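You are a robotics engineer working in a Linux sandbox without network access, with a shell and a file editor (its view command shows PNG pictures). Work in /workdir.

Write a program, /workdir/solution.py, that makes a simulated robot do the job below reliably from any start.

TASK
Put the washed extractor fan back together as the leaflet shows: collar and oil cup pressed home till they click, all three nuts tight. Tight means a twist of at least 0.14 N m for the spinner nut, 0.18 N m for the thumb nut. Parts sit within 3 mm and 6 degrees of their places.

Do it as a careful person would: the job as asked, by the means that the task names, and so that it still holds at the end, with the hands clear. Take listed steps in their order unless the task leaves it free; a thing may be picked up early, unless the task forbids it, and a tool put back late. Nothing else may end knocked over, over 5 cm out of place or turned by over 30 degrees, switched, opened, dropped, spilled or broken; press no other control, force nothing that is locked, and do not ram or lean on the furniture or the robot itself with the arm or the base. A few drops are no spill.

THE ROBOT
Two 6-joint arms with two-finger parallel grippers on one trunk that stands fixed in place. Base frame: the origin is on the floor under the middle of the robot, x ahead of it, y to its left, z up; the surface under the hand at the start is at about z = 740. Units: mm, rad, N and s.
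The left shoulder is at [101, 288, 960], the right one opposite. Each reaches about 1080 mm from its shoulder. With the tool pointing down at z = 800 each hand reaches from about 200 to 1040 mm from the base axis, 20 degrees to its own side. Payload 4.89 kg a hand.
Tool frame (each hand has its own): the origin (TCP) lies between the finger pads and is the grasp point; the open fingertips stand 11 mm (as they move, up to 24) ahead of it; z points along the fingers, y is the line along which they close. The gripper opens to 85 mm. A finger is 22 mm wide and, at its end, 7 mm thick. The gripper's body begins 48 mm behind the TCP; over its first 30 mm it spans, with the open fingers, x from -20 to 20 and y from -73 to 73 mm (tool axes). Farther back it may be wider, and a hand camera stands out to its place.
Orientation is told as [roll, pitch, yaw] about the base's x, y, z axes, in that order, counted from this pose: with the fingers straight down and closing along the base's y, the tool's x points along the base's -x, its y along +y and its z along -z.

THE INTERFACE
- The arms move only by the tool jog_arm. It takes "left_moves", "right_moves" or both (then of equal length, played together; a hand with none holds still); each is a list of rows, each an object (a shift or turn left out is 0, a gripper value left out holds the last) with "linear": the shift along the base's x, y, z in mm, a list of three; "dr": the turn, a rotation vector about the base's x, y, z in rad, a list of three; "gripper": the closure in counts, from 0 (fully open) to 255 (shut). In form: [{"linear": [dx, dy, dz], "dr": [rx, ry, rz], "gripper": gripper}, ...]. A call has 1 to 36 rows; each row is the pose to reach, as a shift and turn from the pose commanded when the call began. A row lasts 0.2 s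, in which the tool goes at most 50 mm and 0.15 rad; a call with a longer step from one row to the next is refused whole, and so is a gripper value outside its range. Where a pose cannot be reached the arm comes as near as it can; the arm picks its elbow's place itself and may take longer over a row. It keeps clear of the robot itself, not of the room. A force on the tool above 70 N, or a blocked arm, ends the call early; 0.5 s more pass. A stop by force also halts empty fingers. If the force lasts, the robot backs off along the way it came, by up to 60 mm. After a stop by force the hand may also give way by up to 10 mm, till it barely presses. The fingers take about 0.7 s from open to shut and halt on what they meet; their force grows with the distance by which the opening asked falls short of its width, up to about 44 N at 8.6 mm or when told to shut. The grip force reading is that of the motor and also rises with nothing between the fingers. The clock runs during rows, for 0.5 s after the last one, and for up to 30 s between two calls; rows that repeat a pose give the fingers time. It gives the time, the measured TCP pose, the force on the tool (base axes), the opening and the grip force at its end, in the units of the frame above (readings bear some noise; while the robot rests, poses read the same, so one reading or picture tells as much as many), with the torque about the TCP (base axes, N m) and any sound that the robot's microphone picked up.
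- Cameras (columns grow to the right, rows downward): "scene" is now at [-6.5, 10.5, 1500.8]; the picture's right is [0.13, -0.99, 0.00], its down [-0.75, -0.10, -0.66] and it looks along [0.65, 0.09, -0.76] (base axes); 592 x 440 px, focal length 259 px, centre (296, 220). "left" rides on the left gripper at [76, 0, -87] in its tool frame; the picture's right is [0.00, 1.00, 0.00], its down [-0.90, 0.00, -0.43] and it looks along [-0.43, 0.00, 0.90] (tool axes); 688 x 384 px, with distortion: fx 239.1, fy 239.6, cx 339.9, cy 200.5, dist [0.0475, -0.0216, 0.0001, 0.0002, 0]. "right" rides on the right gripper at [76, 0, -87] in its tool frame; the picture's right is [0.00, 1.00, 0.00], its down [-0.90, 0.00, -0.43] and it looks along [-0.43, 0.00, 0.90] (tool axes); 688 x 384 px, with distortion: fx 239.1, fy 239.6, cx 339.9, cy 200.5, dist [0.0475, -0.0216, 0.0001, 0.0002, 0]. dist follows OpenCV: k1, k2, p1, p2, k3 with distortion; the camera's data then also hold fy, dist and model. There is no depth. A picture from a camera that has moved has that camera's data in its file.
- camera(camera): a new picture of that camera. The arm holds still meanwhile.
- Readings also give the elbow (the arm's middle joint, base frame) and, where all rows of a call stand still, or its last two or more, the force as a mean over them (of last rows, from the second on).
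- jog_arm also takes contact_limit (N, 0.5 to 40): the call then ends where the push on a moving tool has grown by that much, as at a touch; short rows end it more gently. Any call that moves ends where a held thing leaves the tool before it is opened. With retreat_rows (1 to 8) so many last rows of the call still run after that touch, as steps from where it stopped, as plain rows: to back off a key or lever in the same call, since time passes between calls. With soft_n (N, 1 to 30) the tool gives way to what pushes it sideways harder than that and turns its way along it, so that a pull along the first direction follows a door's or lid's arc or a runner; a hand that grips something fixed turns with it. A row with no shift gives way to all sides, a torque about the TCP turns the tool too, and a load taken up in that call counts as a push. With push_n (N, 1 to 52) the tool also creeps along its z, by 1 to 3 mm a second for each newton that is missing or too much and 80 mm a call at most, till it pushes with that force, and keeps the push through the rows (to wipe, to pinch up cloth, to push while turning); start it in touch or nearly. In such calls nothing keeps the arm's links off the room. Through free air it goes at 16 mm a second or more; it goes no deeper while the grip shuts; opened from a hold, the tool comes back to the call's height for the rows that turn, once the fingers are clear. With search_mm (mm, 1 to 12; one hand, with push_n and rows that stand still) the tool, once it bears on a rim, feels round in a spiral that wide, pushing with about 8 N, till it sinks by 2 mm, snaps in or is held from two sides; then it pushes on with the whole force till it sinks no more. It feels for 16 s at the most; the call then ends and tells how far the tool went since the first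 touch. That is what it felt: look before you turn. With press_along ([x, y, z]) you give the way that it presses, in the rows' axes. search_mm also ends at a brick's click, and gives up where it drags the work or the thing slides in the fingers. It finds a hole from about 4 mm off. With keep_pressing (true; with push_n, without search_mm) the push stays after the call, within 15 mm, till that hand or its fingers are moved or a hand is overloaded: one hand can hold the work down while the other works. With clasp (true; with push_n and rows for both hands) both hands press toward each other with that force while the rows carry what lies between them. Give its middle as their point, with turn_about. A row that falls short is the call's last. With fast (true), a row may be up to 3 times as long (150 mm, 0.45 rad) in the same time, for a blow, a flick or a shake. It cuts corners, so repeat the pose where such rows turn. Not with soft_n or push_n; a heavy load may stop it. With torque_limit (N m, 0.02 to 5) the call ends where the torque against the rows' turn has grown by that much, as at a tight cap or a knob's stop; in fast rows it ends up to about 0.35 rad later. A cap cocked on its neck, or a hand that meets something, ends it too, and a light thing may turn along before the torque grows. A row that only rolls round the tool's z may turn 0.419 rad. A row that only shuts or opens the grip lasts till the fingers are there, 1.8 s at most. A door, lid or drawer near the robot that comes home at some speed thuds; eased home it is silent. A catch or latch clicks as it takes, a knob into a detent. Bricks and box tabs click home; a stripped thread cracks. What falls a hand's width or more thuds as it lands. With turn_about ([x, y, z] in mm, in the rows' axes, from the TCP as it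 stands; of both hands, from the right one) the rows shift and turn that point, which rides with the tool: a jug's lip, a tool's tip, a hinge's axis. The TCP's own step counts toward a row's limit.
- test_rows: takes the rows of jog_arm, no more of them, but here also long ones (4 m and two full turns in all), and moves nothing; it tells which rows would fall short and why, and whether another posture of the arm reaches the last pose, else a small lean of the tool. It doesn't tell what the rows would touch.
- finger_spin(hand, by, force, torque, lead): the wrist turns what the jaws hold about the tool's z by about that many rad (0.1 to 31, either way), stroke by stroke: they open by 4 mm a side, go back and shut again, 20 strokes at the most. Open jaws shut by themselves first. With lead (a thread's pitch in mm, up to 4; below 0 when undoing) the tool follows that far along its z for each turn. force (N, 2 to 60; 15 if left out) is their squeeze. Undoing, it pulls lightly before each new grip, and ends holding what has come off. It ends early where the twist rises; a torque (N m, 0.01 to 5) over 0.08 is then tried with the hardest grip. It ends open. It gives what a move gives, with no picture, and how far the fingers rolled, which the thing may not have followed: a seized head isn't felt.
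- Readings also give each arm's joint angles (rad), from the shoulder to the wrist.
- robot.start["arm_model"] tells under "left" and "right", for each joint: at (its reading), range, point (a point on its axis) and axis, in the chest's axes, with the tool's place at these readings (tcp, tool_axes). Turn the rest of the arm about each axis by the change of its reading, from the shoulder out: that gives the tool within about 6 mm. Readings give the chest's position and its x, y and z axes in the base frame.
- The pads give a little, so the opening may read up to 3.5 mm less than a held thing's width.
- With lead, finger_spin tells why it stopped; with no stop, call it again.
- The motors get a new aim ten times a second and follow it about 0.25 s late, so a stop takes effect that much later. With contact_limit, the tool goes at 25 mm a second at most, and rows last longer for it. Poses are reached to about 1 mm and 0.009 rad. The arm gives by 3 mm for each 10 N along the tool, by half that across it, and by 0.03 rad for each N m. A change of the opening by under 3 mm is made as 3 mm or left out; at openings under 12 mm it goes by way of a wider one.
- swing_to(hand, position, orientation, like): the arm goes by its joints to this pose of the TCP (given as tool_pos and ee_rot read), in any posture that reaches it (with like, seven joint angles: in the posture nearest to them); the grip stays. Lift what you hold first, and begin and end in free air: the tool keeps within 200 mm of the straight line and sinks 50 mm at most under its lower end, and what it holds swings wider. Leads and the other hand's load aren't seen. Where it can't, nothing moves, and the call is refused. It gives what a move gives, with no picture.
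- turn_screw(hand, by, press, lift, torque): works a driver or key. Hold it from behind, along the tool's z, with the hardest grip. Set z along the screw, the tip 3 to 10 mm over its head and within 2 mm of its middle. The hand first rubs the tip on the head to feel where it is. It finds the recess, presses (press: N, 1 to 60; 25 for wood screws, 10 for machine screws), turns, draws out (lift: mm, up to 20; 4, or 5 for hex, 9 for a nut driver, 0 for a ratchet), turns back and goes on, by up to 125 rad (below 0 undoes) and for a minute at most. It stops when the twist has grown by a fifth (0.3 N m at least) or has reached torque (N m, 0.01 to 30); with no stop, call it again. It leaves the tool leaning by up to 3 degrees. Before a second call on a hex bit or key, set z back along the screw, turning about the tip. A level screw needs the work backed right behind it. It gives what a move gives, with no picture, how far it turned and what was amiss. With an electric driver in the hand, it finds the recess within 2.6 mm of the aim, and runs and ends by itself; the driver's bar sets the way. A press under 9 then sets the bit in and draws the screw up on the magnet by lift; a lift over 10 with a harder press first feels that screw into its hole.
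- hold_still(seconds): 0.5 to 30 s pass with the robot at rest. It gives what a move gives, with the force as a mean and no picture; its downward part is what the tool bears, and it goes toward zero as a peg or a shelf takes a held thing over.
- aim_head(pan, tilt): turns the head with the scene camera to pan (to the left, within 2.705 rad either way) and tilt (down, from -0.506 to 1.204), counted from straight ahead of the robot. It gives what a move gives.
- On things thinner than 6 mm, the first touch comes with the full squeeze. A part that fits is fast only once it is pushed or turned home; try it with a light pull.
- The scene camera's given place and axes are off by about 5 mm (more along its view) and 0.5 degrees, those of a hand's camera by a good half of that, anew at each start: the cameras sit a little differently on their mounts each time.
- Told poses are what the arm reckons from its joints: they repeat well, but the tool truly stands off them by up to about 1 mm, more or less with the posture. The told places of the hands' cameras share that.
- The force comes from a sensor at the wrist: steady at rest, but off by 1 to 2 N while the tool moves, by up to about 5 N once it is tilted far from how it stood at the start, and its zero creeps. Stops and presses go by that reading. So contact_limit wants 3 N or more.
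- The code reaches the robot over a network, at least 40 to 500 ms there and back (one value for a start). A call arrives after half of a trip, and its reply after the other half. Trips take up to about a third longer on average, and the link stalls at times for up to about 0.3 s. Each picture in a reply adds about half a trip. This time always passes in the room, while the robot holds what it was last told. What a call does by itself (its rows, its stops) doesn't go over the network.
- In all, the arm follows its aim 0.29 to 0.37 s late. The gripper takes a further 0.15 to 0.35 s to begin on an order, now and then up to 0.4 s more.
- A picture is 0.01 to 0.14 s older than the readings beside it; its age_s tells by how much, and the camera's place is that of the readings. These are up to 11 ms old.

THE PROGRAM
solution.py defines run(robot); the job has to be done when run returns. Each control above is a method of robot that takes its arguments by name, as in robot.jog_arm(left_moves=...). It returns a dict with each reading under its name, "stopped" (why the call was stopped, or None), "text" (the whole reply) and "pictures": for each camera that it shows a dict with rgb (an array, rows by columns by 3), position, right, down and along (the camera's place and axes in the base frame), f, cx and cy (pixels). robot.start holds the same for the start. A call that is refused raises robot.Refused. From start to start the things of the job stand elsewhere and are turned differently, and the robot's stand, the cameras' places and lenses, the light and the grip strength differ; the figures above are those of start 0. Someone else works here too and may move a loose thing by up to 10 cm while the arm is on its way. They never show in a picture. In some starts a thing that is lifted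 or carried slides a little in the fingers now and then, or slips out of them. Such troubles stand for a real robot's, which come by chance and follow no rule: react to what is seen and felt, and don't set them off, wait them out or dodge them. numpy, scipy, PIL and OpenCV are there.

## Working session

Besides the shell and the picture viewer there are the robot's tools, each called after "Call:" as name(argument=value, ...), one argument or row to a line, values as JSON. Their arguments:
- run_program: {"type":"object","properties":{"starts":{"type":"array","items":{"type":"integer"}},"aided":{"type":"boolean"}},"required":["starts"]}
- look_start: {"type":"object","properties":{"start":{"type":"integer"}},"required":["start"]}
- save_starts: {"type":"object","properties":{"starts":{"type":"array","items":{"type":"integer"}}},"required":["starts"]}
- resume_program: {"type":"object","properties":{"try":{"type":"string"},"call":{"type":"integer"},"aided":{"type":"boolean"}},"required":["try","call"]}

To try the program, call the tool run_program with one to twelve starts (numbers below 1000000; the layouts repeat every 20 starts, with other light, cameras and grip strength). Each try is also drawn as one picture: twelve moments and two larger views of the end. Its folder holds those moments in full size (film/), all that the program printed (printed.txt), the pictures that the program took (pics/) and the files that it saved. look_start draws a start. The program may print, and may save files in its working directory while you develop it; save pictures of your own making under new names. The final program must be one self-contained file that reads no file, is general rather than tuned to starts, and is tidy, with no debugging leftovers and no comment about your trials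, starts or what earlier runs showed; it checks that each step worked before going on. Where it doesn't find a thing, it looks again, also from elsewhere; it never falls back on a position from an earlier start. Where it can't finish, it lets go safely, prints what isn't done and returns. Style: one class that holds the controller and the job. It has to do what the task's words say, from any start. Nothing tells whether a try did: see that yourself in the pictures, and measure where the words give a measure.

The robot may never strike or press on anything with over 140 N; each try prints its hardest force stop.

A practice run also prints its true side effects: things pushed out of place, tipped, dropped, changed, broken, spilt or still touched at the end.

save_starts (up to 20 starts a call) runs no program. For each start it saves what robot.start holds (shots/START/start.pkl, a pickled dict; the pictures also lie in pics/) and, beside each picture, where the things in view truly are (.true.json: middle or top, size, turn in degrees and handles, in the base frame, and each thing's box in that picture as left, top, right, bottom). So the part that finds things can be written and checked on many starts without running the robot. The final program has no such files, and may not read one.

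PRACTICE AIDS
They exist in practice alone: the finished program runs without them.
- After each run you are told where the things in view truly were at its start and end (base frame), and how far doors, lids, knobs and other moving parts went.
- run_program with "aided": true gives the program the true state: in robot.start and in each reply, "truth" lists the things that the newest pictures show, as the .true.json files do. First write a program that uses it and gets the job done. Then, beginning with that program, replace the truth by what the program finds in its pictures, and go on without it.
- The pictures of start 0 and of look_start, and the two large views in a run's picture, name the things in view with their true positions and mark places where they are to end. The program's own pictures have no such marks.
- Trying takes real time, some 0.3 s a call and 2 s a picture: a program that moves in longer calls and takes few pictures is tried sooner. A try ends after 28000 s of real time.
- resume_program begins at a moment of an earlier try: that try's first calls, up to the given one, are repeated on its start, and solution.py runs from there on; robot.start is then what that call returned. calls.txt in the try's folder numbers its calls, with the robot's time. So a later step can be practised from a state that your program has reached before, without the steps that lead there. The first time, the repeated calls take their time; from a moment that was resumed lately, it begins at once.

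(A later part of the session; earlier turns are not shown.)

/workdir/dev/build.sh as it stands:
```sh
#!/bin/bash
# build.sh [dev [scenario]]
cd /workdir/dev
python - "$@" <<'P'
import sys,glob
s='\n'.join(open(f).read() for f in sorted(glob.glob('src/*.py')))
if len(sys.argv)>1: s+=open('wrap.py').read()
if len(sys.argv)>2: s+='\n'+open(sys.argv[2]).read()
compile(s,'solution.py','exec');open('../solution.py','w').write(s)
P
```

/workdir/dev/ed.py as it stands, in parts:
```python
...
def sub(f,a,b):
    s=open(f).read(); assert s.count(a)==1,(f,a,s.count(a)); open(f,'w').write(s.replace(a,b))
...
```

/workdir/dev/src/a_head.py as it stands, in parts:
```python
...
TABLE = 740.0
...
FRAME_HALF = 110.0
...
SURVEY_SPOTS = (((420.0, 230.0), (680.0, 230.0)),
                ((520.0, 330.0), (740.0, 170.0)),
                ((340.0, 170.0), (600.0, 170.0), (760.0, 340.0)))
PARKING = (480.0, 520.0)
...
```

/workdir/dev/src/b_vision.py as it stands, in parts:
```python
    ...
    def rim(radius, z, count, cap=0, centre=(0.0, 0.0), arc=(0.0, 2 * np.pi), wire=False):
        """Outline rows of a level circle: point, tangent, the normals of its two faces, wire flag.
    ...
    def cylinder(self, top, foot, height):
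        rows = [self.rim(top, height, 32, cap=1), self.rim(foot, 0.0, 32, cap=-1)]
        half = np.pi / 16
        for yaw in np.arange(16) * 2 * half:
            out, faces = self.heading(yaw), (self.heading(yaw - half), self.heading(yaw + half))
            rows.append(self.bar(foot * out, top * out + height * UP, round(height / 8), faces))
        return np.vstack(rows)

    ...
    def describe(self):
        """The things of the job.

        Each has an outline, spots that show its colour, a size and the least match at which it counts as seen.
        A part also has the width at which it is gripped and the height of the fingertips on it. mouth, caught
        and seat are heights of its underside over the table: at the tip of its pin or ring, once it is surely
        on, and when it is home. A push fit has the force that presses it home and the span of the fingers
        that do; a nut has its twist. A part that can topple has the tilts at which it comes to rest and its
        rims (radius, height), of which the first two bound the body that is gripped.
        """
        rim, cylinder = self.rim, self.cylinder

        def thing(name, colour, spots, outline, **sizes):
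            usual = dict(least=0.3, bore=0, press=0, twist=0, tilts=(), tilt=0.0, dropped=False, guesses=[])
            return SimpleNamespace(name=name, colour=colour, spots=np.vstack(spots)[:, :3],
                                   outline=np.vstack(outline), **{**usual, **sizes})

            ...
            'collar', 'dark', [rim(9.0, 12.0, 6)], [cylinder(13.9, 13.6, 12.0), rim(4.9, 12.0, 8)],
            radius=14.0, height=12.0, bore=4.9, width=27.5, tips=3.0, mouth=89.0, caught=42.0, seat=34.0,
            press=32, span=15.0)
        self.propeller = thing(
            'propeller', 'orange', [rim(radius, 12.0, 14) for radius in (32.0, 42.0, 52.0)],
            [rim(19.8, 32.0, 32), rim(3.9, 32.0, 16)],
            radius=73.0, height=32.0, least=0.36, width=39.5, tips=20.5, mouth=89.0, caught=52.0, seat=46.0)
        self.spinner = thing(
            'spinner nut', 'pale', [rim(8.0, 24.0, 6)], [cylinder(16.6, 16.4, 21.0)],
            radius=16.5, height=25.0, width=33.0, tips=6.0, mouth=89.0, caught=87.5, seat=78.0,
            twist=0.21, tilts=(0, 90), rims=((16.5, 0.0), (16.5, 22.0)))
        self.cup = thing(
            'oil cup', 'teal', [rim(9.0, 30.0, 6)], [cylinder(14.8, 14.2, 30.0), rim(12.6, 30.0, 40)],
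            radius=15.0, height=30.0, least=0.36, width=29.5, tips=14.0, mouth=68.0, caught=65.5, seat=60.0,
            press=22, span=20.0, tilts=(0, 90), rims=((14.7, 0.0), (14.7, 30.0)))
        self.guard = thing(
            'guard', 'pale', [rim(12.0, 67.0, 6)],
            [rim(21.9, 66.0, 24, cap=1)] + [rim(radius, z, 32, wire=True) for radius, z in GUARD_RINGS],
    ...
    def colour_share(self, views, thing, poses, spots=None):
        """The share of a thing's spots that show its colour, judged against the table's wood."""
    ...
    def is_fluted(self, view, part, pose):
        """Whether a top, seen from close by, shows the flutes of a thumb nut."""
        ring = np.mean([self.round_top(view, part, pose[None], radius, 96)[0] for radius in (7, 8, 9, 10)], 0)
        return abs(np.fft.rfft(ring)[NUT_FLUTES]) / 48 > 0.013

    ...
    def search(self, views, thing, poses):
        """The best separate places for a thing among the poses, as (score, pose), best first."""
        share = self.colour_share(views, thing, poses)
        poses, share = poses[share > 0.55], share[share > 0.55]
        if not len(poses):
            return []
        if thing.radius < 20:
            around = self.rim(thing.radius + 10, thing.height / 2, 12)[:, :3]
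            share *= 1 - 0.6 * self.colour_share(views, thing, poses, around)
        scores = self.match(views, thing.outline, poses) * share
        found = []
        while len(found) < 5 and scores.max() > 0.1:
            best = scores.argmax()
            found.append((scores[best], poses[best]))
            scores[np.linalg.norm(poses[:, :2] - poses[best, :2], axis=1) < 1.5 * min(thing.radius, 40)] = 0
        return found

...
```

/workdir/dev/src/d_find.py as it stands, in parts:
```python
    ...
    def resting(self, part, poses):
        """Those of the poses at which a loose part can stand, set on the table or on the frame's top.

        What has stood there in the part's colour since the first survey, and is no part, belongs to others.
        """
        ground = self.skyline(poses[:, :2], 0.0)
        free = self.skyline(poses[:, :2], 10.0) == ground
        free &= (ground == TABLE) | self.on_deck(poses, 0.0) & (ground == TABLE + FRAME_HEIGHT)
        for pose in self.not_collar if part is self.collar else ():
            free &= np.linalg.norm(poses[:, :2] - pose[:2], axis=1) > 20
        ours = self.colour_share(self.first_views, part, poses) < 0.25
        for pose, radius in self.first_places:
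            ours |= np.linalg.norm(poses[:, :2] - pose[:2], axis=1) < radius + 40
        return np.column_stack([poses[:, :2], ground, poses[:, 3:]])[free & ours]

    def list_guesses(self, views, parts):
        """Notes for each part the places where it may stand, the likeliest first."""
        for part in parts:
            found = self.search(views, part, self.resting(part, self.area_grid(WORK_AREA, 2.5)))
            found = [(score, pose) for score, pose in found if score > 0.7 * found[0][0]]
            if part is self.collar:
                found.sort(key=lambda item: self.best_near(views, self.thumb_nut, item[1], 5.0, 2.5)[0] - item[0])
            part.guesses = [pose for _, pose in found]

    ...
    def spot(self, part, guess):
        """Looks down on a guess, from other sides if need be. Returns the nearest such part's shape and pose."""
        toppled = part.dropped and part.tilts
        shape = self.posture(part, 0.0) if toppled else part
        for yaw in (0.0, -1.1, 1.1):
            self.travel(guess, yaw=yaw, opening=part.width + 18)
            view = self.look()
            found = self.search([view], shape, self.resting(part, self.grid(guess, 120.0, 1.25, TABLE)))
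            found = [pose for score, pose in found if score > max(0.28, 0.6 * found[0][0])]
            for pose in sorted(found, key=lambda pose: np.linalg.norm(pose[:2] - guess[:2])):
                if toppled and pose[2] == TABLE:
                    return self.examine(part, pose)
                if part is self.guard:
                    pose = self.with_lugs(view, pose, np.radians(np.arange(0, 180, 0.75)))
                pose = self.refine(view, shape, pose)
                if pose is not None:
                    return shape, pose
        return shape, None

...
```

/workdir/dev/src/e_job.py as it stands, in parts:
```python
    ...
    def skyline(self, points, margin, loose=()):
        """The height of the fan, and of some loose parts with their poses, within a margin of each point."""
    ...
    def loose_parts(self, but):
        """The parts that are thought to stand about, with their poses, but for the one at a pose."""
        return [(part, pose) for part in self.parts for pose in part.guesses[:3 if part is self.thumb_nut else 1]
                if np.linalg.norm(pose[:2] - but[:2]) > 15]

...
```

```bash
cd /workdir/dev; cat src/e_job.py; cat ed.py; cat sc5.py; cat sum.sh; cat wrap.py
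```

```text
    # ------------------------------------------------------------------ room for the hand

    def skyline(self, points, margin, loose=()):
        """The height of the fan, and of some loose parts with their poses, within a margin of each point."""
        local = self.turned(points - self.frame_pose[:2], -self.frame_pose[3])
        heights = TABLE + FRAME_HEIGHT * (np.abs(local).max(-1) < FRAME_HALF + margin)
        posts = [(self.home(part, place)[:2], radius, TABLE + part.mouth) for part, place, radius in
                 ((self.collar, SHAFT_PLACE, 4), (self.cup, RING_PLACE, 20),
                  (self.guard, STUD_PLACE, 4), (self.guard, -STUD_PLACE, 4))]
        for part, pose in [(part, self.home(part, place)) for part, place in self.mounted] + list(loose):
            tiers = TIERS.get(part.name, [(part.radius, part.height)])
            posts += [(pose[:2], radius, pose[2] + top) for radius, top in tiers]
        for centre, radius, top in posts:
            heights = np.maximum(heights, top * (np.linalg.norm(points - centre, axis=-1) < radius + margin))
        return heights

    def loose_parts(self, but):
        """The parts that are thought to stand about, with their poses, but for the one at a pose."""
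        return [(part, pose) for part in self.parts for pose in part.guesses[:3 if part is self.thumb_nut else 1]
                if np.linalg.norm(pose[:2] - but[:2]) > 15]

    def room(self, part, pose, yaw, shift):
        """The gap in mm, up to 14, between other things and the open hand that is about to grip a part.

        The hand is shifted along its heading, across the line on which the fingers close.
        """
        opening = part.width + 18
        body = [(x, side * min(opening / 2 + 8 + 0.5 * max(rise - 12, 0), 73) * share, rise)
                for rise in range(0, 91, 10) for x in np.array([-1, 0, 1]) * (11 if rise < 35 else 20)
                for side in (-1, 1) for share in (0.7, 1.0)]
        body += [(CAMERA_PLACE[0] + x, y, CAMERA_PLACE[2]) for x in (-22, 0, 22) for y in (-25, 0, 25)]
        body = np.array(body) + [shift, 0, 0]
        points, heights = pose[:2] + self.turned(body[:, :2], yaw), pose[2] + part.tips + body[:, 2]
        loose = self.loose_parts(pose)
        return 2 * sum((self.skyline(points, margin, loose) < heights).all() for margin in range(-2, 15, 2)) - 4

    def guard_turn(self, pose):
        """The least turn that brings the guard's lugs over the studs."""
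        return (self.frame_pose[3] - pose[3] + np.pi / 2) % np.pi - np.pi / 2

    def grip_plan(self, part, pose):
        """The yaw nearest to straight ahead that leaves the hand room, and a shift where no yaw does.

        For the guard the yaw splits the turn. A toppled part is gripped across its axis, if possible with its
        top toward the camera, since tipping then stands it up.
        """
        if part is self.guard:
            half = self.guard_turn(pose) / 2
            return (self.frame_pose[3] - half + np.pi / 4) % (np.pi / 2) - np.pi / 4 - half, 0.0
        if part.tilt:
            yaws, enough = (pose[3] + np.array([0, np.pi])) % (2 * np.pi) - np.pi, 6
        else:
            yaws, enough = sorted(np.radians(np.arange(-110, 111, 5)), key=abs), 14
        for shifts in ([0.0], [-5.0, 5.0, -9.0, 9.0]):
            plans = [(yaw, shift) for shift in shifts for yaw in yaws if self.can_turn(yaw)]
            rooms = [min(self.room(part, pose, *plan), enough) for plan in plans]
            if max(rooms) >= 2:
                break
        return plans[np.argmax(rooms)]

    def free_spot(self, part, tipping=False):
        """A bare spot on the table near the robot.

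        For tipping it lies on the hand's side, where the wrist stays high, with a bare lane for the tilted hand.
        """
        side = SIDES[self.hand]
        poses = self.area_grid(SPARE_AREA, 10.0)
        poses = poses[side * poses[:, 1] > -30] if tipping else poses
        lane = np.linspace(0, 240 * tipping, 9)[:, None] * self.heading(side * TIPPING_YAW)[:2]
        points, loose = poses[:, None, :2] + lane, self.loose_parts(self.origin)
        room = sum((self.skyline(points, part.radius + margin, loose) == TABLE).all(1) for margin in range(0, 71, 10))
        return poses[(room - np.linalg.norm(poses[:, :2] - [SPARE_AREA[0, 0] + 30, 0], axis=1) / 200).argmax()]

    # ------------------------------------------------------------------ handling

    def reach_of(self, part):
        """The height of the TCP over the underside of a gripped part."""
        return part.tips + self.tip_lead(part.width)

    def holds(self, part):
        return abs(self.reading('grip_width') - part.width) < 3.5

    def grip(self, part):
        self.set_fingers(0)
        if not self.holds(part):
            raise RuntimeError(f'the fingers missed the {part.name}')

    def let_go(self, part):
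        self.set_fingers(part.width + 16)
        self.move(z=TRAVEL_HEIGHT, step=20.0)

    def take(self, part, pose):
        """Comes down on a part and grips it. Returns False if it is not there after all.

        It looks at the part on the way, unless the frame hides it.
        """
        yaw, shift = self.grip_plan(part, pose)
        aside = np.r_[shift * self.heading(yaw), 0.0]
        grip_z = pose[2] + self.reach_of(part)
        self.upright, self.centred = not part.tilt, not shift
        self.travel(pose + aside, yaw=yaw, opening=part.width + 18)
        for z in (grip_z + part.height - part.tips + 12, grip_z):
            if self.move(pose + aside, z, yaw, step=4.0, touch=6) and self.position()[2] > z + 2:
                return False
            view = self.look()
            if not self.in_sight(view, pose[:3] + self.rim(8.0, part.height, 8)[:, :3]).all():
                continue
            pose = self.refine(view, part, pose)
            if pose is None:
                return False
            if z == grip_z and part is self.collar and self.is_fluted(view, part, pose):
                self.not_collar.append(pose)
                return False
            if z == grip_z and part.dropped and part.tilts and not part.tilt:
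                self.upright = self.is_upright(view, part, pose)
        self.move(pose + aside, grip_z, yaw, step=4.0)
        self.origin, self.origin_yaw = pose, yaw
        self.grip(part)
        return True

    def fetch(self, part, place):
        """Finds a part and grips it, right way up, with a hand that also reaches its place."""
        for _ in range(14):
            if not part.guesses:
                self.list_guesses(self.overview(), [part])
                continue
            guess = part.guesses.pop(0)
            hand = self.hand_for(guess, self.home(part, place)) or self.hand_for(guess)
            if hand is None:
                continue
            self.measure_frame(hand)
            shape, pose = self.spot(part, guess)
            if pose is None:
                continue
            if not self.reaches(hand, pose) or not self.take(shape, pose):
                part.guesses.insert(0, pose)
            elif not self.upright:
                self.tip_over(part)
            elif not self.centred or not self.reaches(hand, self.home(part, place)):
                self.set_down(part, self.free_spot(part))
            else:
                return
        raise RuntimeError(f'the {part.name} could not be picked up')

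    def carry(self, part, xy, yaw):
        """Takes a gripped part over everything on the table to above a point."""
        clear = max([self.collar.mouth] + [done.seat + done.height for done, _ in self.mounted]) + 10
        self.travel(xy, TABLE + clear + self.reach_of(part), yaw)

    def set_down(self, part, pose):
        """Stands a gripped part on the table, where it is to be fetched again."""
        self.carry(part, pose, self.origin_yaw if part is self.guard else self.grip_plan(part, pose)[0])
        self.move(z=TABLE + self.reach_of(part) + 12, step=20.0)
        self.move(z=TABLE + self.reach_of(part) - 5, step=1.5, touch=4)
        self.let_go(part)
        part.guesses.insert(0, pose)

    def tip_over(self, part):
        """Sets a gripped part down with the hand tilted, so that it ends a quarter turn further on."""
        pose = self.free_spot(part, tipping=True)
        self.tipping_yaw = SIDES[self.hand] * TIPPING_YAW
        self.carry(part, pose, self.tipping_yaw)
        self.move(pitch=TIPPING_PITCH)
        self.move(z=TABLE + 42, pitch=TIPPING_PITCH, step=20.0)
        self.move(z=TABLE + 18, pitch=TIPPING_PITCH, step=1.5, touch=4)
        self.set_fingers(part.width + 16)
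        self.move(z=TRAVEL_HEIGHT, pitch=TIPPING_PITCH, step=20.0)
        self.move(pitch=0.0)
        part.guesses.insert(0, pose)

    def line_up(self, part, goal):
        """Brings a gripped part, as the camera sees it, to just over its pin or ring."""
        twist = self.origin[3] - self.origin_yaw
        self.carry(part, goal, self.origin_yaw + self.guard_turn(self.origin) if part is self.guard else 0.0)
        self.move(goal, TABLE + part.mouth + 5 + self.reach_of(part), step=8.0)
        for _ in range(4):
            view = self.look()
            yaw = self.angles()[2]
            pose = self.refine(view, part, np.r_[view.tcp - self.reach_of(part) * UP, yaw + twist])
            if pose is None or not self.holds(part) or np.linalg.norm(pose[:2] - view.tcp[:2]) > 4:
                raise RuntimeError(f'the {part.name} does not sit well in the fingers')
            if self.match([view], self.frame_edges, self.frame_pose[None])[0] < 0.22:
                raise RuntimeError('the frame is not where it was')
            twist = pose[3] - yaw
            turn = self.guard_turn(pose) if part is self.guard else 0.0
            miss = goal[:2] - pose[:2]
            if np.linalg.norm(miss) < 0.6 and abs(turn) < 0.005:
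                break
            self.move(view.tcp[:2] + miss, view.tcp[2], yaw + turn, step=3.0)

    def lower(self, part):
        """Lowers a lined-up part until it bears on its seat, its catch or its thread."""
        def caught():
            return self.position()[2] - self.reach_of(part) < TABLE + part.caught

        self.clicked, self.rolled = False, 0.0
        self.move(z=TABLE + part.seat + self.reach_of(part) - 2, step=1.5, touch=4)
        if not caught():
            self.push(10, search_mm=5)
            self.ease_off()
        if not caught() or not self.holds(part):
            raise RuntimeError(f'the {part.name} did not go on')

    def press_home(self, part, goal):
        """Lets go of a push fit and presses on its top with the fingertips until it clicks."""
        top = goal[2] + part.height + self.tip_lead(part.span)
        self.set_fingers(part.width + 16)
        self.move(goal, top + 10, step=8.0)
        self.set_fingers(part.span)
        self.move(goal, top - 2, step=1.5, touch=4)
        for extra in (0, 8):
            self.push(part.press + extra)
            self.ease_off()
            if self.clicked:
                self.jog([{'linear': [0.0, 0.0, rise]} for rise in (4.0, 8.0, 12.0)])
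                return
        raise RuntimeError(f'the {part.name} did not click')

    def tighten(self, part):
        """Runs a gripped nut down its thread until it is tight."""
        self.push(5, rows=5)
        for _ in range(5):
            stopped = self.command('finger_spin', hand=self.hand, by=31, force=15, torque=part.twist, lead=THREAD_PITCH)
            self.rolled += self.state.get('fingers rolled', 0.0)
            if 'twist' in stopped and self.rolled > LEAST_ROLL:
                return
            if 'twist' in stopped:
                self.command('finger_spin', hand=self.hand, by=-self.rolled - 6, force=30, lead=-THREAD_PITCH)
                raise RuntimeError(f'the {part.name} jammed on its thread')
            if 'nothing' in stopped:
                break
        raise RuntimeError(f'the {part.name} did not come tight')

    def recover(self, part):
        """After a mishap, puts down what the hand still holds, or notes where it lost the part."""
        part.dropped = True
        if self.holds(part):
            self.set_down(part, self.origin if self.origin[2] == TABLE and self.centred else self.free_spot(part))
        else:
            part.guesses.insert(0, np.r_[self.position()[:2], TABLE, 0])
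            self.let_go(part)

    # ------------------------------------------------------------------ the job

    def mount_part(self, part, place, again):
        """One go at a step. After a mishap the part may be on its pin already."""
        pose = None
        if again:
            self.recover(part)
            self.measure_frame(self.hand_for(self.home(part, place)) or self.hand)
            pose = self.seen_on(part, place)
        if pose is None:
            self.fetch(part, place)
            self.line_up(part, self.home(part, place))
            self.lower(part)
        elif part.twist:
            self.move(pose, pose[2] + self.reach_of(part), step=4.0, touch=6)
            self.grip(part)
        if part.press:
            self.press_home(part, self.home(part, place))
        if part.twist:
            self.tighten(part)
        self.let_go(part)
        if not (part.press or part.twist) and self.seen_on(part, place) is None:
            raise RuntimeError(f'the {part.name} is not seen in its place')

    def install(self, part, place):
        for attempt in range(5):
            try:
                self.mount_part(part, place, again=attempt > 0)
            except RuntimeError as trouble:
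                print(f'Mishap: {trouble}.')
            else:
                self.mounted.append((part, place))
                part.guesses = part.guesses if part is self.thumb_nut else []
                return
        self.recover(part)
        raise RuntimeError(f'the {part.name} could not be put on')

    def run(self):
        steps = [(self.collar, SHAFT_PLACE), (self.propeller, SHAFT_PLACE), (self.spinner, SHAFT_PLACE),
                 (self.cup, RING_PLACE), (self.guard, SHAFT_PLACE),
                 (self.thumb_nut, STUD_PLACE), (self.thumb_nut, -STUD_PLACE)]
        try:
            views = self.find_frame()
            for hand in SIDES:
                self.measure_frame(hand)
            self.list_guesses(views, self.parts)
            self.first_views = views
            self.first_places = [(pose, part.radius) for part in self.parts for pose in part.guesses]
            self.first_places.append((self.frame_pose, 1.5 * FRAME_HALF))
            for part, place in steps:
                self.install(part, place)
        except RuntimeError as trouble:
            print(f'Stopped: {trouble}. Not done:', ', '.join(part.name for part, _ in steps[len(self.mounted):]))
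        for hand in (self.hand, *SIDES):
            try:
                self.park(hand)
            except RuntimeError as trouble:
                print(f'The {hand} hand could not be parked: {trouble}.')


def run(robot):
    FanAssembler(robot).run()
V='src/b_vision.py';F='src/d_find.py';J='src/e_job.py';A='src/a_head.py';C='src/c_arms.py'
def sub(f,a,b):
    s=open(f).read(); assert s.count(a)==1,(f,a,s.count(a)); open(f,'w').write(s.replace(a,b))
def between(f,a,b,new):
    s=open(f).read();i=s.index(a);j=s.index(b,i) if b else len(s);open(f,'w').write(s[:i]+new+s[j:])
def _scenario(j,spy):
    carry=j.carry;done=[]
    rng=np.random.default_rng(int(spy.start['right_tool_pos'][0]*10))
    def drop(part,xy,yaw):
        if len(done)>len(j.mounted) or not j.upright: return carry(part,xy,yaw)
        done.append(1)
        if part.name not in _DROP: return carry(part,xy,yaw)
        f=rng.uniform(*_WAY);p=j.position()[:2]
        carry(part,p+f*(xy[:2]-p),j.angles()[2])
        if _PITCH and part.tilts: j.move(pitch=rng.uniform(*_PITCH))
        j.jog([{'linear':[0,0,0],'gripper':j.counts(part.width+8)}]*3);j.set_fingers(0)
        j.look();T=[(np.array(t['centre']).round().tolist(),t['tilt']) for t in spy.truth if t['name']==_NAMES.get(part.name,part.name)]
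        print('DROP',part.name,'%.2f'%f,j.position().round(),T);_log('DROP',part.name,T)
        raise RuntimeError('forced slip')
    j.carry=drop
#!/bin/bash
# sum.sh run : the recovery story of a run
grep -E "DROP|examine|tip_over|set_down|RAISED|is_upright|install|take .*False|spot .*None" /workdir/runs/$1/log.txt | grep -v "forced slip" | sed -E 's/ +/ /g; s/TRUTH//' | cut -c1-${2:-170}


# ---- dev wrapper
import pickle as _pk, time as _time, traceback as _tb
np.set_printoptions(suppress=True, precision=1, linewidth=200)
_LOG = open('log.txt', 'w'); _ALL = open('all.txt', 'w')
_NAMES = {'collar': 'shaft collar', 'propeller': 'fan propeller', 'guard': 'fan guard', 'frame': 'fan frame'}
def _log(*a): print(*a, file=_LOG, flush=True)
def _short(v):
    if isinstance(v, SimpleNamespace): return getattr(v, 'name', 'view')
    if isinstance(v, np.ndarray) and v.shape == (4,): return str(np.r_[v[:3], np.degrees(v[3:])])
    if isinstance(v, (tuple, list)): return '(' + ' '.join(_short(u) for u in v[:6]) + ')'
    if isinstance(v, (float, np.floating)): return '%.2f' % v
    return str(v)
class _Spy:
    def __init__(s, robot):
        s.r = robot; s.start = robot.start; s.last = robot.start; s.n = 0; s.calls = 0; s.truth = []; s.Refused = robot.Refused; s.job = None
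    def __getattr__(s, name):
        def f(**k):
            s.calls += 1
            d = getattr(s.r, name)(**k)
            if name == 'camera':
                h = k['camera']; s.n += 1; s.truth = d.get('truth', []); j = s.job
                _pk.dump({'pic': d['pictures'][h], 'truth': s.truth, 'hand': h, 'w': s.last.get(h + '_grip_width'), 'tcp': s.last.get(h + '_tool_pos'),
                          'mount': dict(j.mount), 'wood': dict(j.wood), 'frame': j.frame_pose}, open('p%03d.pkl' % s.n, 'wb'))
            elif 'left_tool_pos' in d:
                s.last = d; h = k.get('hand') or ('left' if 'left_moves' in k else 'right')
                o = {a: b for a, b in k.items() if 'moves' not in a and a != 'hand'}
                print(s.calls, name, o, str(k.get(h + '_moves', [''])[-1])[:0], np.array(k.get(h + '_moves', [{}])[-1].get('linear', [])), d['time'], h, d[h + '_tool_pos'], d[h + '_ee_rot'], d[h + '_ft_force'], d[h + '_moment'], d[h + '_grip_width'], d[h + '_joint angles'], d.get('stopped'), d.get('heard'), file=_ALL, flush=True)
                if o or d.get('stopped') or d.get('heard'):
                    _log('      #%d %s t%.0f' % (s.calls, name, d['time']), o, d[h + '_tool_pos'], d[h + '_ee_rot'], 'F', d[h + '_ft_force'], 'w', d[h + '_grip_width'], str(d.get('stopped')).replace('the force on the tool changed by as much as was asked', 'touch').split(';')[0][:150], d.get('heard'), d.get('fingers rolled', ''))
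                if d.get('heard') not in (None, 'snap') or 'left the tool' in str(d.get('stopped')): print('EVENT', s.calls, d['time'], d.get('heard'), str(d.get('stopped'))[:80], d[h + '_tool_pos'])
            return d
        return f
def _trace(name):
    f = getattr(FanAssembler, name)
    def g(self, *a, **k):
        spy = self.robot
        if name == 'fetch' and _NEG: self.measure_frame(self.hand_for(self.home(*a))); _log('NEG'); self.seen_on(*a)
        try: r = f(self, *a, **k)
        except RuntimeError as e:
            _log('   #%d p%d' % (spy.calls, spy.n), name, _short(a), 'RAISED', e); raise
        extra = ''
        if name == 'refine' and r is not None:
            T = [t for t in spy.truth if t['name'] == _NAMES.get(a[1].name, a[1].name)]
            extra = 's %.2f fr %.2f in %s' % (self.match([a[0]], a[1].outline, r[None])[0], self.match([a[0]], self.frame_edges, self.frame_pose[None])[0], (r[:3] - a[0].tcp) @ a[0].tool)
            if T:
                t = min(T, key=lambda t: np.hypot(*(t['centre'][:2] - r[:2])))
                extra += ' err %s yaw %.1f tilt %s' % (np.r_[r[:2] - t['centre'][:2], r[2] - t['foot_top_z'][0]], (np.degrees(r[3]) - t['yaw'] + 90) % 180 - 90, t['tilt'])
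        if name == 'measure_frame':
            T = [t for t in spy.truth if t['name'] == 'fan frame']
            extra = _short(self.frame_pose) + (' err %s' % (self.frame_pose[:2] - T[0]['centre'][:2]) if T else '')
        if name in ('seen_on', 'spot'):
            extra = ' TRUTH ' + str([(np.array(t['centre']).round().tolist(), t['tilt']) for t in spy.truth if t['name'] == _NAMES.get(a[0].name, a[0].name)])
        if name in ('lower', 'tighten'): extra = 'foot %.1f' % (self.position()[2] - self.reach_of(a[0]) - TABLE)
        if name == 'list_guesses': extra = ' '.join(p.name + str([g[:2].round().tolist() for g in p.guesses]) for p in a[1])
        _log('   #%d p%d t%.0f' % (spy.calls, spy.n, spy.last['time']), name, self.hand[0], _short([x for x in a if not isinstance(x, (np.ndarray, list))]), '->', _short(r), extra)
        return r
    setattr(FanAssembler, name, g)
_NEG = False
for _n in ('find_frame', 'measure_frame', 'list_guesses', 'refine', 'spot', 'grip_plan', 'take', 'fetch', 'line_up', 'lower', 'press_home', 'tighten', 'install', 'set_down', 'seen_on', 'recover', "tip_over", "examine", "is_upright", "free_spot"):
    if hasattr(FanAssembler, _n): _trace(_n)
def run(robot):
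    spy = _Spy(robot); spy.job = FanAssembler(spy); t0 = _time.process_time()
    if '_scenario' in globals(): _scenario(spy.job, spy)
    try: spy.job.run()
    except Exception: print(_tb.format_exc()[-700:])
    _log('cpu', _time.process_time() - t0)
```

```bash
cd /workdir/dev; cp -r src src_v4; python - <<'E'
from ed import *
sub(V,"'spinner nut', 'pale', [rim(8.0, 24.0, 6)], [cylinder(16.6, 16.4, 21.0)],\n            radius=16.5, height=25.0, width=33.0,",
      "'spinner nut', 'pale', [rim(7.0, 24.0, 10), rim(11.0, 23.0, 14)], [cylinder(16.6, 16.4, 21.0)],\n            radius=16.5, height=25.0, cover=0.9, width=33.0,")
sub(V,"usual = dict(least=0.3, bore=0,","usual = dict(cover=0.55, least=0.3, bore=0,")
sub(V,"poses, share = poses[share > 0.55], share[share > 0.55]","poses, share = poses[share > thing.cover], share[share > thing.cover]")
sub(V,"""        Each has an outline, spots that show its colour, a size and the least match at which it counts as seen.
""","""        Each has a size, an outline with the least match at which it counts as seen, and spots of which its
        colour covers at least a certain share.
""")
sub(V,"/ 48 > 0.013","/ 48 > 0.011")
sub(A,"""                ((520.0, 330.0), (740.0, 170.0)),
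                ((340.0, 170.0), (600.0, 170.0), (760.0, 340.0)))""","""                ((340.0, 170.0), (600.0, 170.0), (760.0, 340.0)),
                ((520.0, 330.0), (740.0, 170.0)))""")
sub(F,"""        ours = self.colour_share(self.first_views, part, poses) < 0.25
""","""        ours = (self.colour_share(self.first_views, part, poses) < 0.25) | (self.skyline(poses[:, :2], 40.0) > TABLE)
""")
sub(F,"if score > 0.7 * found[0][0]]","if score > max(0.25, 0.7 * found[0][0])]")
sub(F,"max(0.28, 0.6 * found[0][0])","max(0.31, 0.6 * found[0][0])")
sub(J,"""            self.first_places = [(pose, part.radius) for part in self.parts for pose in part.guesses]
            self.first_places.append((self.frame_pose, 1.5 * FRAME_HALF))
""","""            self.first_places = self.loose_parts()
""")
sub(F,"""        for pose, radius in self.first_places:
            ours |= np.linalg.norm(poses[:, :2] - pose[:2], axis=1) < radius + 40
""","""        for other, pose in self.first_places:
            ours |= np.linalg.norm(poses[:, :2] - pose[:2], axis=1) < other.radius + 40
""")
sub(J,"""    def loose_parts(self, but):""","""    def loose_parts(self, but=None):""")
sub(J,"if np.linalg.norm(pose[:2] - but[:2]) > 15]","if but is None or np.linalg.norm(pose[:2] - but[:2]) > 15]")
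E
(cat sc5.py; echo "_DROP=('spinner nut','oil cup','thumb nut');_WAY=(0,0.1);_PITCH=(0.2,0.8)") > /tmp/sc.py; ./build.sh dev /tmp/sc.py
```

```text
(no output)
```

Call:
run_program(
  starts=[3,7,12],
  aided=true,
)

```text
start 3: the program ran to its end; ended at 2853 s after 1341 calls; force stops 0; side effects: none; picture: runs/026_start3/film.png
truly, at the start (base frame, mm): fan frame middle [635.0, 54.0, 785.0], turned -80.0 degrees; fan propeller middle [603.0, -262.0, 756.0], turned -29.0 degrees; fan guard middle [751.0, 409.0, 774.0], turned 74.0 degrees; shaft collar middle [428.0, 38.0, 746.0], turned -123.0 degrees; spinner nut middle [429.0, -258.0, 753.0], turned -85.0 degrees; oil cup middle [422.0, 107.0, 755.0], turned -148.0 degrees; thumb nut middle [327.0, 113.0, 750.0], turned 16.0 degrees; thumb nut middle [390.0, 281.0, 750.0], turned 69.0 degrees; brass nut middle [587.0, 560.0, 749.0], turned -90.0 degrees; brass nut middle [507.0, 560.0, 749.0], turned -90.0 degrees; chestnut dish middle [512.0, -440.0, 758.0], turned -50.0 degrees; lotus root dish middle [597.0, -440.0, 758.0], turned -170.0 degrees; leaflet middle [891.0, -13.0, 873.0], turned -87.0 degrees; prawn dish middle [682.0, -440.0, 758.0], turned 70.0 degrees; cross bar middle [547.0, 630.0, 748.0], turned 0.0 degrees
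truly, at the end (base frame, mm): fan frame middle [635.0, 54.0, 785.0], turned -80.0 degrees; fan propeller middle [637.0, 56.0, 802.0], turned -29.0 degrees; fan guard middle [634.0, 54.0, 834.0], turned 100.0 degrees; spinner nut middle [635.0, 54.0, 831.0], turned -69.0 degrees; oil cup middle [565.0, -47.0, 815.0], turned 125.0 degrees; thumb nut middle [740.0, -18.0, 815.0], turned -7.0 degrees; thumb nut middle [252.0, 263.0, 750.0], turned 110.0 degrees; omelette dish middle [512.0, -525.0, 758.0], turned 110.0 degrees; brass nut middle [507.0, 560.0, 749.0], turned -90.0 degrees; chestnut dish middle [512.0, -440.0, 758.0], turned -50.0 degrees; fish cake dish middle [512.0, -610.0, 758.0], turned 30.0 degrees; roe dish middle [597.0, -525.0, 758.0], turned -130.0 degrees; brass nut middle [587.0, 560.0, 749.0], turned -90.0 degrees; lotus root dish middle [597.0, -440.0, 758.0], turned -170.0 degrees; cross bar middle [547.0, 630.0, 748.0], turned 0.0 degrees; bean dish middle [597.0, -610.0, 758.0], turned -90.0 degrees
EVENT 106 238.2 thud None [431.3, -252.7, 868.2]
DROP spinner nut 0.01 [ 432. -252.  868.] [([286.0, -248.0, 753.0], 0)]
Mishap: forced slip.
EVENT 208 599.2 thud None [428.6, 99.5, 891.1]
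DROP oil cup 0.04 [429. 100. 891.] [([381.0, 255.0, 755.0], 91)]
Mishap: forced slip.
Mishap: the oil cup could not be picked up.
Mishap: the oil cup could not be picked up.
EVENT 1160 2396.3 thud None [428.6, 275.3, 905.7]
DROP thumb nut 0.09 [428. 275. 906.] [([326.0, 113.0, 750.0], 0), ([252.0, 263.0, 750.0], 180)]
Mishap: forced slip.
Mishap: the right hand fell short of its aim.
Mishap: the right hand fell short of its aim.
Mishap: the fingers missed the thumb nut.
Mishap: the right hand fell short of its aim.
Mishap: the right hand fell short of its aim.
Stopped: the thumb nut could not be put on. Not done: thumb nut

start 7: the program ran to its end; ended at 1862 s after 729 calls; force stops 0; side effects: none; picture: runs/026_start7/film.png
truly, at the start (base frame, mm): fan frame middle [604.0, 42.0, 785.0], turned -89.0 degrees; fan propeller middle [654.0, -240.0, 756.0], turned 171.0 degrees; fan guard middle [517.0, 310.0, 774.0], turned -110.0 degrees; shaft collar middle [391.0, -190.0, 746.0], turned 15.0 degrees; spinner nut middle [535.0, -167.0, 753.0], turned 88.0 degrees; oil cup middle [418.0, -23.0, 755.0], turned 87.0 degrees; thumb nut middle [442.0, -104.0, 750.0], turned 30.0 degrees; thumb nut middle [564.0, -109.0, 750.0], turned -163.0 degrees; lotus root dish middle [597.0, -440.0, 758.0], turned -170.0 degrees; chestnut dish middle [512.0, -440.0, 758.0], turned -50.0 degrees; prawn dish middle [682.0, -440.0, 758.0], turned 70.0 degrees; leaflet middle [881.0, -7.0, 873.0], turned -93.0 degrees; roe dish middle [597.0, -525.0, 758.0], turned -130.0 degrees; omelette dish middle [512.0, -525.0, 758.0], turned 110.0 degrees; pea dish middle [682.0, -525.0, 758.0], turned -10.0 degrees; brass nut middle [587.0, 560.0, 749.0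], turned -90.0 degrees
truly, at the end (base frame, mm): fan frame middle [603.0, 42.0, 785.0], turned -89.0 degrees; fan propeller middle [603.0, 40.0, 802.0], turned 170.0 degrees; fan guard middle [603.0, 42.0, 834.0], turned -89.0 degrees; spinner nut middle [603.0, 42.0, 831.0], turned 97.0 degrees; oil cup middle [518.0, -47.0, 815.0], turned -14.0 degrees; thumb nut middle [695.0, -46.0, 815.0], turned -17.0 degrees; thumb nut middle [511.0, 130.0, 815.0], turned 121.0 degrees; omelette dish middle [512.0, -525.0, 758.0], turned 110.0 degrees; brass nut middle [507.0, 560.0, 749.0], turned -90.0 degrees; chestnut dish middle [512.0, -440.0, 758.0], turned -50.0 degrees; fish cake dish middle [512.0, -610.0, 758.0], turned 30.0 degrees; roe dish middle [597.0, -525.0, 758.0], turned -130.0 degrees; brass nut middle [587.0, 560.0, 749.0], turned -90.0 degrees; lotus root dish middle [597.0, -440.0, 758.0], turned -170.0 degrees; cross bar middle [547.0, 630.0, 748.0], turned 0.0 degrees; bean dish middle [597.0, -610.0, 758.0], turned -90.0 degrees
EVENT 121 248.8 thud None [538.1, -155.8, 868.4]
DROP spinner nut 0.05 [ 538. -156.  869.] [([354.0, -164.0, 753.0], 0)]
Mishap: forced slip.
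EVENT 226 605.8 thud None [424.8, -24.5, 890.4]
DROP oil cup 0.06 [425. -25. 891.] [([420.0, -24.0, 755.0], 90)]
Mishap: forced slip.
EVENT 412 953.0 thud None [455.1, -102.0, 905.7]
DROP thumb nut 0.05 [ 455. -103.  906.] [([469.0, -107.0, 754.0], 90), ([564.0, -109.0, 750.0], 0)]
Mishap: forced slip.
EVENT 595 1457.3 thud None [563.3, -108.0, 905.8]
DROP thumb nut 0.00 [ 564. -109.  906.] [([695.0, -46.0, 815.0], 0), ([561.0, -82.0, 750.0], 180)]
Mishap: forced slip.

start 12: the program ran to its end; ended at 2254 s after 1008 calls; force stops 0; side effects: none; picture: runs/026_start12/film.png
truly, at the start (base frame, mm): fan frame middle [634.0, -3.0, 785.0], turned 6.0 degrees; fan propeller middle [681.0, -272.0, 756.0], turned -126.0 degrees; fan guard middle [658.0, 240.0, 774.0], turned -178.0 degrees; shaft collar middle [378.0, -81.0, 746.0], turned -178.0 degrees; spinner nut middle [429.0, -120.0, 753.0], turned -78.0 degrees; oil cup middle [427.0, -280.0, 755.0], turned -34.0 degrees; thumb nut middle [371.0, 259.0, 750.0], turned -94.0 degrees; thumb nut middle [325.0, 144.0, 750.0], turned 56.0 degrees; brass nut middle [587.0, 460.0, 749.0], turned -90.0 degrees; brass nut middle [507.0, 460.0, 749.0], turned -90.0 degrees; cross bar middle [547.0, 530.0, 748.0], turned 0.0 degrees; leaflet middle [899.0, -149.0, 873.0], turned -90.0 degrees
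truly, at the end (base frame, mm): fan frame middle [634.0, -3.0, 785.0], turned 6.0 degrees; fan propeller middle [635.0, -5.0, 802.0], turned -126.0 degrees; fan guard middle [658.0, 240.0, 774.0], turned -178.0 degrees; spinner nut middle [634.0, -3.0, 831.0], turned -50.0 degrees; thumb nut middle [371.0, 259.0, 750.0], turned -94.0 degrees; thumb nut middle [325.0, 144.0, 750.0], turned 56.0 degrees; chestnut dish middle [512.0, -540.0, 758.0], turned -50.0 degrees; brass nut middle [507.0, 460.0, 749.0], turned -90.0 degrees; cross bar middle [547.0, 530.0, 748.0], turned 0.0 degrees; omelette dish middle [512.0, -625.0, 758.0], turned 110.0 degrees; lotus root dish middle [597.0, -540.0, 758.0], turned -170.0 degrees; brass nut middle [587.0, 460.0, 749.0], turned -90.0 degrees; radish round middle [422.0, 646.0, 757.0], turned -90.0 degrees; roe dish middle [597.0, -625.0, 758.0], turned -130.0 degrees; fish cake dish middle [512.0, -710.0, 758.0], turned 30.0 degrees; prawn dish middle [682.0, -540.0, 758.0], turned 70.0 degrees
EVENT 112 243.4 thud None [449.7, -108.3, 869.0]
DROP spinner nut 0.10 [ 449. -107.  869.] [([330.0, -103.0, 753.0], 0)]
Mishap: forced slip.
EVENT 179 516.3 thud None [441.6, -271.5, 890.7]
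DROP oil cup 0.04 [ 441. -270.  891.] [([181.0, -461.0, 755.0], 91)]
Mishap: forced slip.
Mishap: the oil cup could not be picked up.
Mishap: the oil cup could not be picked up.
Mishap: the oil cup could not be picked up.
Mishap: the oil cup could not be picked up.
Stopped: the oil cup could not be put on. Not done: oil cup, guard, thumb nut, thumb nut
```

```bash
cd /workdir/dev; ./sum.sh 026_start3 200 | head -90; grep -n "fell short" -B6 /workdir/runs/026_start3/log.txt | cut -c1-220 | head -60
```

```text
 #61 p15 t154 install r (collar) -> None 
 #86 p21 t203 install r (propeller) -> None 
DROP spinner nut [([286.0, -248.0, 753.0], 0)]
 #134 p33 t285 spot l (spinner nut) -> (spinner nut None)  [([286.0, -248.0, 753.0], 0)]
 #165 p44 t357 examine r (spinner nut) -> (spinner nut [ 286.2 -246.9 740. 215. ]) 
 #171 p46 t371 is_upright r (view spinner nut) -> True 
 #187 p48 t566 install r (spinner nut) -> None 
DROP oil cup [([381.0, 255.0, 755.0], 91)]
 #235 p60 t638 spot r (oil cup) -> (oil cup None)  [([381.0, 255.0, 755.0], 91)]
 #262 p69 t692 examine l (oil cup) -> (oil cup [381.9 254.9 740. 165. ]) 
 #267 p70 t705 take l (oil cup) -> False 
 #281 p75 t729 examine l (oil cup) -> (oil cup [381.8 254.9 740. 165. ]) 
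 #286 p76 t742 take l (oil cup) -> False 
 #300 p81 t766 examine l (oil cup) -> (oil cup [382.4 255. 740. 165. ]) 
 #305 p82 t779 take l (oil cup) -> False 
 #319 p87 t803 examine l (oil cup) -> (oil cup [382.4 254.9 740. 165. ]) 
 #324 p88 t816 take l (oil cup) -> False 
 #338 p93 t840 examine l (oil cup) -> (oil cup [381.8 254.8 740. 165. ]) 
 #343 p94 t852 take l (oil cup) -> False 
 #357 p99 t876 examine l (oil cup) -> (oil cup [381.7 254.8 740. 165. ]) 
 #362 p100 t889 take l (oil cup) -> False 
 #376 p105 t913 examine l (oil cup) -> (oil cup [382.3 254.7 740. 165. ]) 
 #381 p106 t926 take l (oil cup) -> False 
 #395 p111 t950 examine l (oil cup) -> (oil cup [382.3 254.7 740. 165. ]) 
 #400 p112 t963 take l (oil cup) -> False 
 #414 p117 t987 examine l (oil cup) -> (oil cup [382.2 255.2 740. 165. ]) 
 #419 p118 t1000 take l (oil cup) -> False 
 #433 p123 t1024 examine l (oil cup) -> (oil cup [382.2 255.2 740. 165. ]) 
 #438 p124 t1037 take l (oil cup) -> False 
 #452 p129 t1060 examine l (oil cup) -> (oil cup [382.1 255.1 740. 165. ]) 
 #457 p130 t1073 take l (oil cup) -> False 
 #471 p135 t1097 examine l (oil cup) -> (oil cup [382.1 255.1 740. 165. ]) 
 #476 p136 t1110 take l (oil cup) -> False 
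 #476 p136 fetch (oil cup [ 87. -87.]) RAISED the oil cup could not be picked up
 #503 p144 t1155 examine r (oil cup) -> (oil cup [383. 253.8 740. 165. ]) 
 #508 p145 t1168 take r (oil cup) -> False 
 #523 p150 t1192 examine r (oil cup) -> (oil cup [383. 253.7 740. 165. ]) 
 #528 p151 t1205 take r (oil cup) -> False 
 #543 p156 t1230 examine r (oil cup) -> (oil cup [383. 254.3 740. 165. ]) 
 #548 p157 t1243 take r (oil cup) -> False 
 #563 p162 t1267 examine r (oil cup) -> (oil cup [382.9 253.6 740. 165. ]) 
 #568 p163 t1280 take r (oil cup) -> False 
 #583 p168 t1304 examine r (oil cup) -> (oil cup [382.9 254.2 740. 165. ]) 
 #588 p169 t1318 take r (oil cup) -> False 
 #603 p174 t1342 examine r (oil cup) -> (oil cup [383.5 254.1 740. 165. ]) 
 #608 p175 t1355 take r (oil cup) -> False 
 #623 p180 t1379 examine r (oil cup) -> (oil cup [382.8 254.1 740. 165. ]) 
 #628 p181 t1392 take r (oil cup) -> False 
 #643 p186 t1416 examine r (oil cup) -> (oil cup [383.4 254.1 740. 165. ]) 
 #648 p187 t1429 take r (oil cup) -> False 
 #663 p192 t1453 examine r (oil cup) -> (oil cup [383.3 254. 740. 165. ]) 
 #668 p193 t1467 take r (oil cup) -> False 
 #683 p198 t1491 examine r (oil cup) -> (oil cup [383.3 254. 740. 165. ]) 
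 #688 p199 t1504 take r (oil cup) -> False 
 #703 p204 t1528 examine r (oil cup) -> (oil cup [383.2 254. 740. 165. ]) 
 #708 p205 t1542 take r (oil cup) -> False 
 #723 p210 t1566 examine r (oil cup) -> (oil cup [383.2 254.6 740. 165. ]) 
 #728 p211 t1579 take r (oil cup) -> False 
 #743 p216 t1603 examine r (oil cup) -> (oil cup [383.7 254.5 740. 165. ]) 
 #748 p217 t1616 take r (oil cup) -> False 
 #763 p222 t1641 examine r (oil cup) -> (oil cup [383.6 253.9 740. 165. ]) 
 #768 p223 t1654 take r (oil cup) -> False 
 #768 p223 fetch (oil cup [ 87. -87.]) RAISED the oil cup could not be picked up
 #795 p231 t1695 examine r (oil cup) -> (oil cup [383.2 254.3 740. 165. ]) 
 #800 p232 t1708 take r (oil cup) -> False 
 #815 p237 t1733 examine r (oil cup) -> (oil cup [383.2 254.2 740. 165. ]) 
 #820 p238 t1746 take r (oil cup) -> False 
 #835 p243 t1770 examine r (oil cup) -> (oil cup [383.1 254.2 740. 165. ]) 
 #840 p244 t1783 take r (oil cup) -> False 
 #855 p249 t1808 examine r (oil cup) -> (oil cup [383.1 254.2 740. 165. ]) 
 #860 p250 t1821 take r (oil cup) -> False 
 #875 p255 t1845 examine r (oil cup) -> (oil cup [383. 254.2 740. 165. ]) 
 #880 p256 t1859 take r (oil cup) -> False 
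 #895 p261 t1883 examine r (oil cup) -> (oil cup [383. 254.2 740. 165. ]) 
 #900 p262 t1896 take r (oil cup) -> False 
 #915 p267 t1921 examine r (oil cup) -> (oil cup [383.6 254.2 740. 165. ]) 
 #920 p268 t1934 take r (oil cup) -> False 
 #935 p273 t1958 examine r (oil cup) -> (oil cup [383.5 254.2 740. 165. ]) 
 #940 p274 t1972 take r (oil cup) -> False 
 #955 p279 t1996 examine r (oil cup) -> (oil cup [382.9 254.8 740. 165. ]) 
 #960 p280 t2009 take r (oil cup) -> False 
 #975 p285 t2033 examine r (oil cup) -> (oil cup [382.8 254.1 740. 165. ]) 
 #980 p286 t2047 take r (oil cup) -> False 
 #995 p291 t2071 examine r (oil cup) -> (oil cup [383.4 254.7 740. 165. ]) 
 #1011 p293 t2109 tip_over r (oil cup) -> None 
 #1025 p298 t2131 examine r (oil cup) -> (oil cup [411.9 0.6 740. 300. ]) 
 #1031 p300 t2144 is_upright r (view oil cup) -> False 
 #1041 p300 t2171 tip_over r (oil cup) -> None 
 #1055 p305 t2192 examine r (oil cup) -> (oil cup [408.6 9.9 740. 110. ]) 
 #1071 p307 t2232 tip_over r (oil cup) -> None 
510-      #1224 finger_spin t2635 {'by': 31, 'force': 15, 'torque': 0.27, 'lead': 1.25} [740.1, -17.8, 834.0] [0.01, -0.009, -2.271] F [-0.7, -0.3, 0.1] w 39.0 None None 15.708
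511-      #1225 finger_spin t2671 {'by': 31, 'force': 15, 'torque': 0.27, 'lead': 1.25} [739.5, -18.6, 833.3] [-0.002, 0.0, 0.658] F [-0.5, 0.1, 1.5] w 39.0 the twist at the wrist rose to the torque asked for None 3.979
512-   #1225 p345 t2671 tighten r (thumb nut) -> None foot 65.6
513-   #1227 p345 t2674 install r (thumb nut) -> None 
514-   #1237 p349 t2696 list_guesses r () -> None thumb nut[[252.0, 260.0]]
515-   #1245 p350 t2710 measure_frame r (right) -> None [635.6  53.9 740.  280.6] err [ 0.6 -0.1]
516:   #1246 p350 spot (thumb nut [252.5 260.  740.    0. ]) RAISED the right hand fell short of its aim
517:   #1246 p350 fetch (thumb nut [-90. -90.]) RAISED the right hand fell short of its aim
518-   #1248 p350 t2717 recover r (thumb nut) -> None 
519-   #1252 p351 t2722 measure_frame r (right) -> None [635.6  54.  740.  280.6] err [ 0.6 -0. ]
520-   #1258 p353 t2731 seen_on r (thumb nut) -> None  TRUTH [([740.0, -18.0, 815.0], 0), ([252.0, 263.0, 750.0], 180)]
521-   #1265 p354 t2737 measure_frame r (right) -> None [635.5  53.8 740.  280.6] err [ 0.5 -0.2]
522:   #1268 p355 examine (thumb nut [251.9 260.3 740.    0. ]) RAISED the right hand fell short of its aim
523:   #1268 p355 spot (thumb nut [293.2 235.3 740.    0. ]) RAISED the right hand fell short of its aim
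524:   #1268 p355 fetch (thumb nut [-90. -90.]) RAISED the right hand fell short of its aim
--
529-   #1284 p358 t2770 recover r (thumb nut) -> None 
530-   #1288 p359 t2774 measure_frame r (right) -> None [635.5  53.9 740.  280.6] err [ 0.5 -0.1]
531-   #1294 p361 t2783 seen_on r (thumb nut) -> None  TRUTH [([740.0, -18.0, 815.0], 0), ([252.0, 263.0, 750.0], 180)]
532-   #1300 p362 t2789 measure_frame r (right) -> None [635.3  54.  740.  280.6] err [0.3 0. ]
533-   #1307 p365 t2802 spot r (thumb nut) -> (thumb nut None)  TRUTH [([740.0, -18.0, 815.0], 0), ([252.0, 263.0, 750.0], 180)]
534-   #1313 p366 t2808 measure_frame r (right) -> None [635.5  53.9 740.  280.6] err [ 0.5 -0.1]
535:   #1316 p367 examine (thumb nut [250.8 260.9 740.    0. ]) RAISED the right hand fell short of its aim
536:   #1316 p367 spot (thumb nut [293.3 235.9 740.    0. ]) RAISED the right hand fell short of its aim
537:   #1316 p367 fetch (thumb nut [-90. -90.]) RAISED the right hand fell short of its aim
538-   #1318 p367 t2817 recover r (thumb nut) -> None 
539-   #1322 p368 t2822 measure_frame r (right) -> None [635.4  53.8 740.  280.6] err [ 0.4 -0.2]
540-   #1328 p370 t2831 seen_on r (thumb nut) -> None  TRUTH [([740.0, -18.0, 815.0], 0), ([252.0, 263.0, 750.0], 180)]
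541-   #1335 p371 t2837 measure_frame r (right) -> None [635.4  54.  740.  280.6] err [ 0.4 -0. ]
542:   #1338 p372 examine (thumb nut [251.1 260.4 740.    0. ]) RAISED the right hand fell short of its aim
543:   #1338 p372 spot (thumb nut [293.6 236.6 740.    0. ]) RAISED the right hand fell short of its aim
544:   #1338 p372 fetch (thumb nut [-90. -90.]) RAISED the right hand fell short of its aim
```

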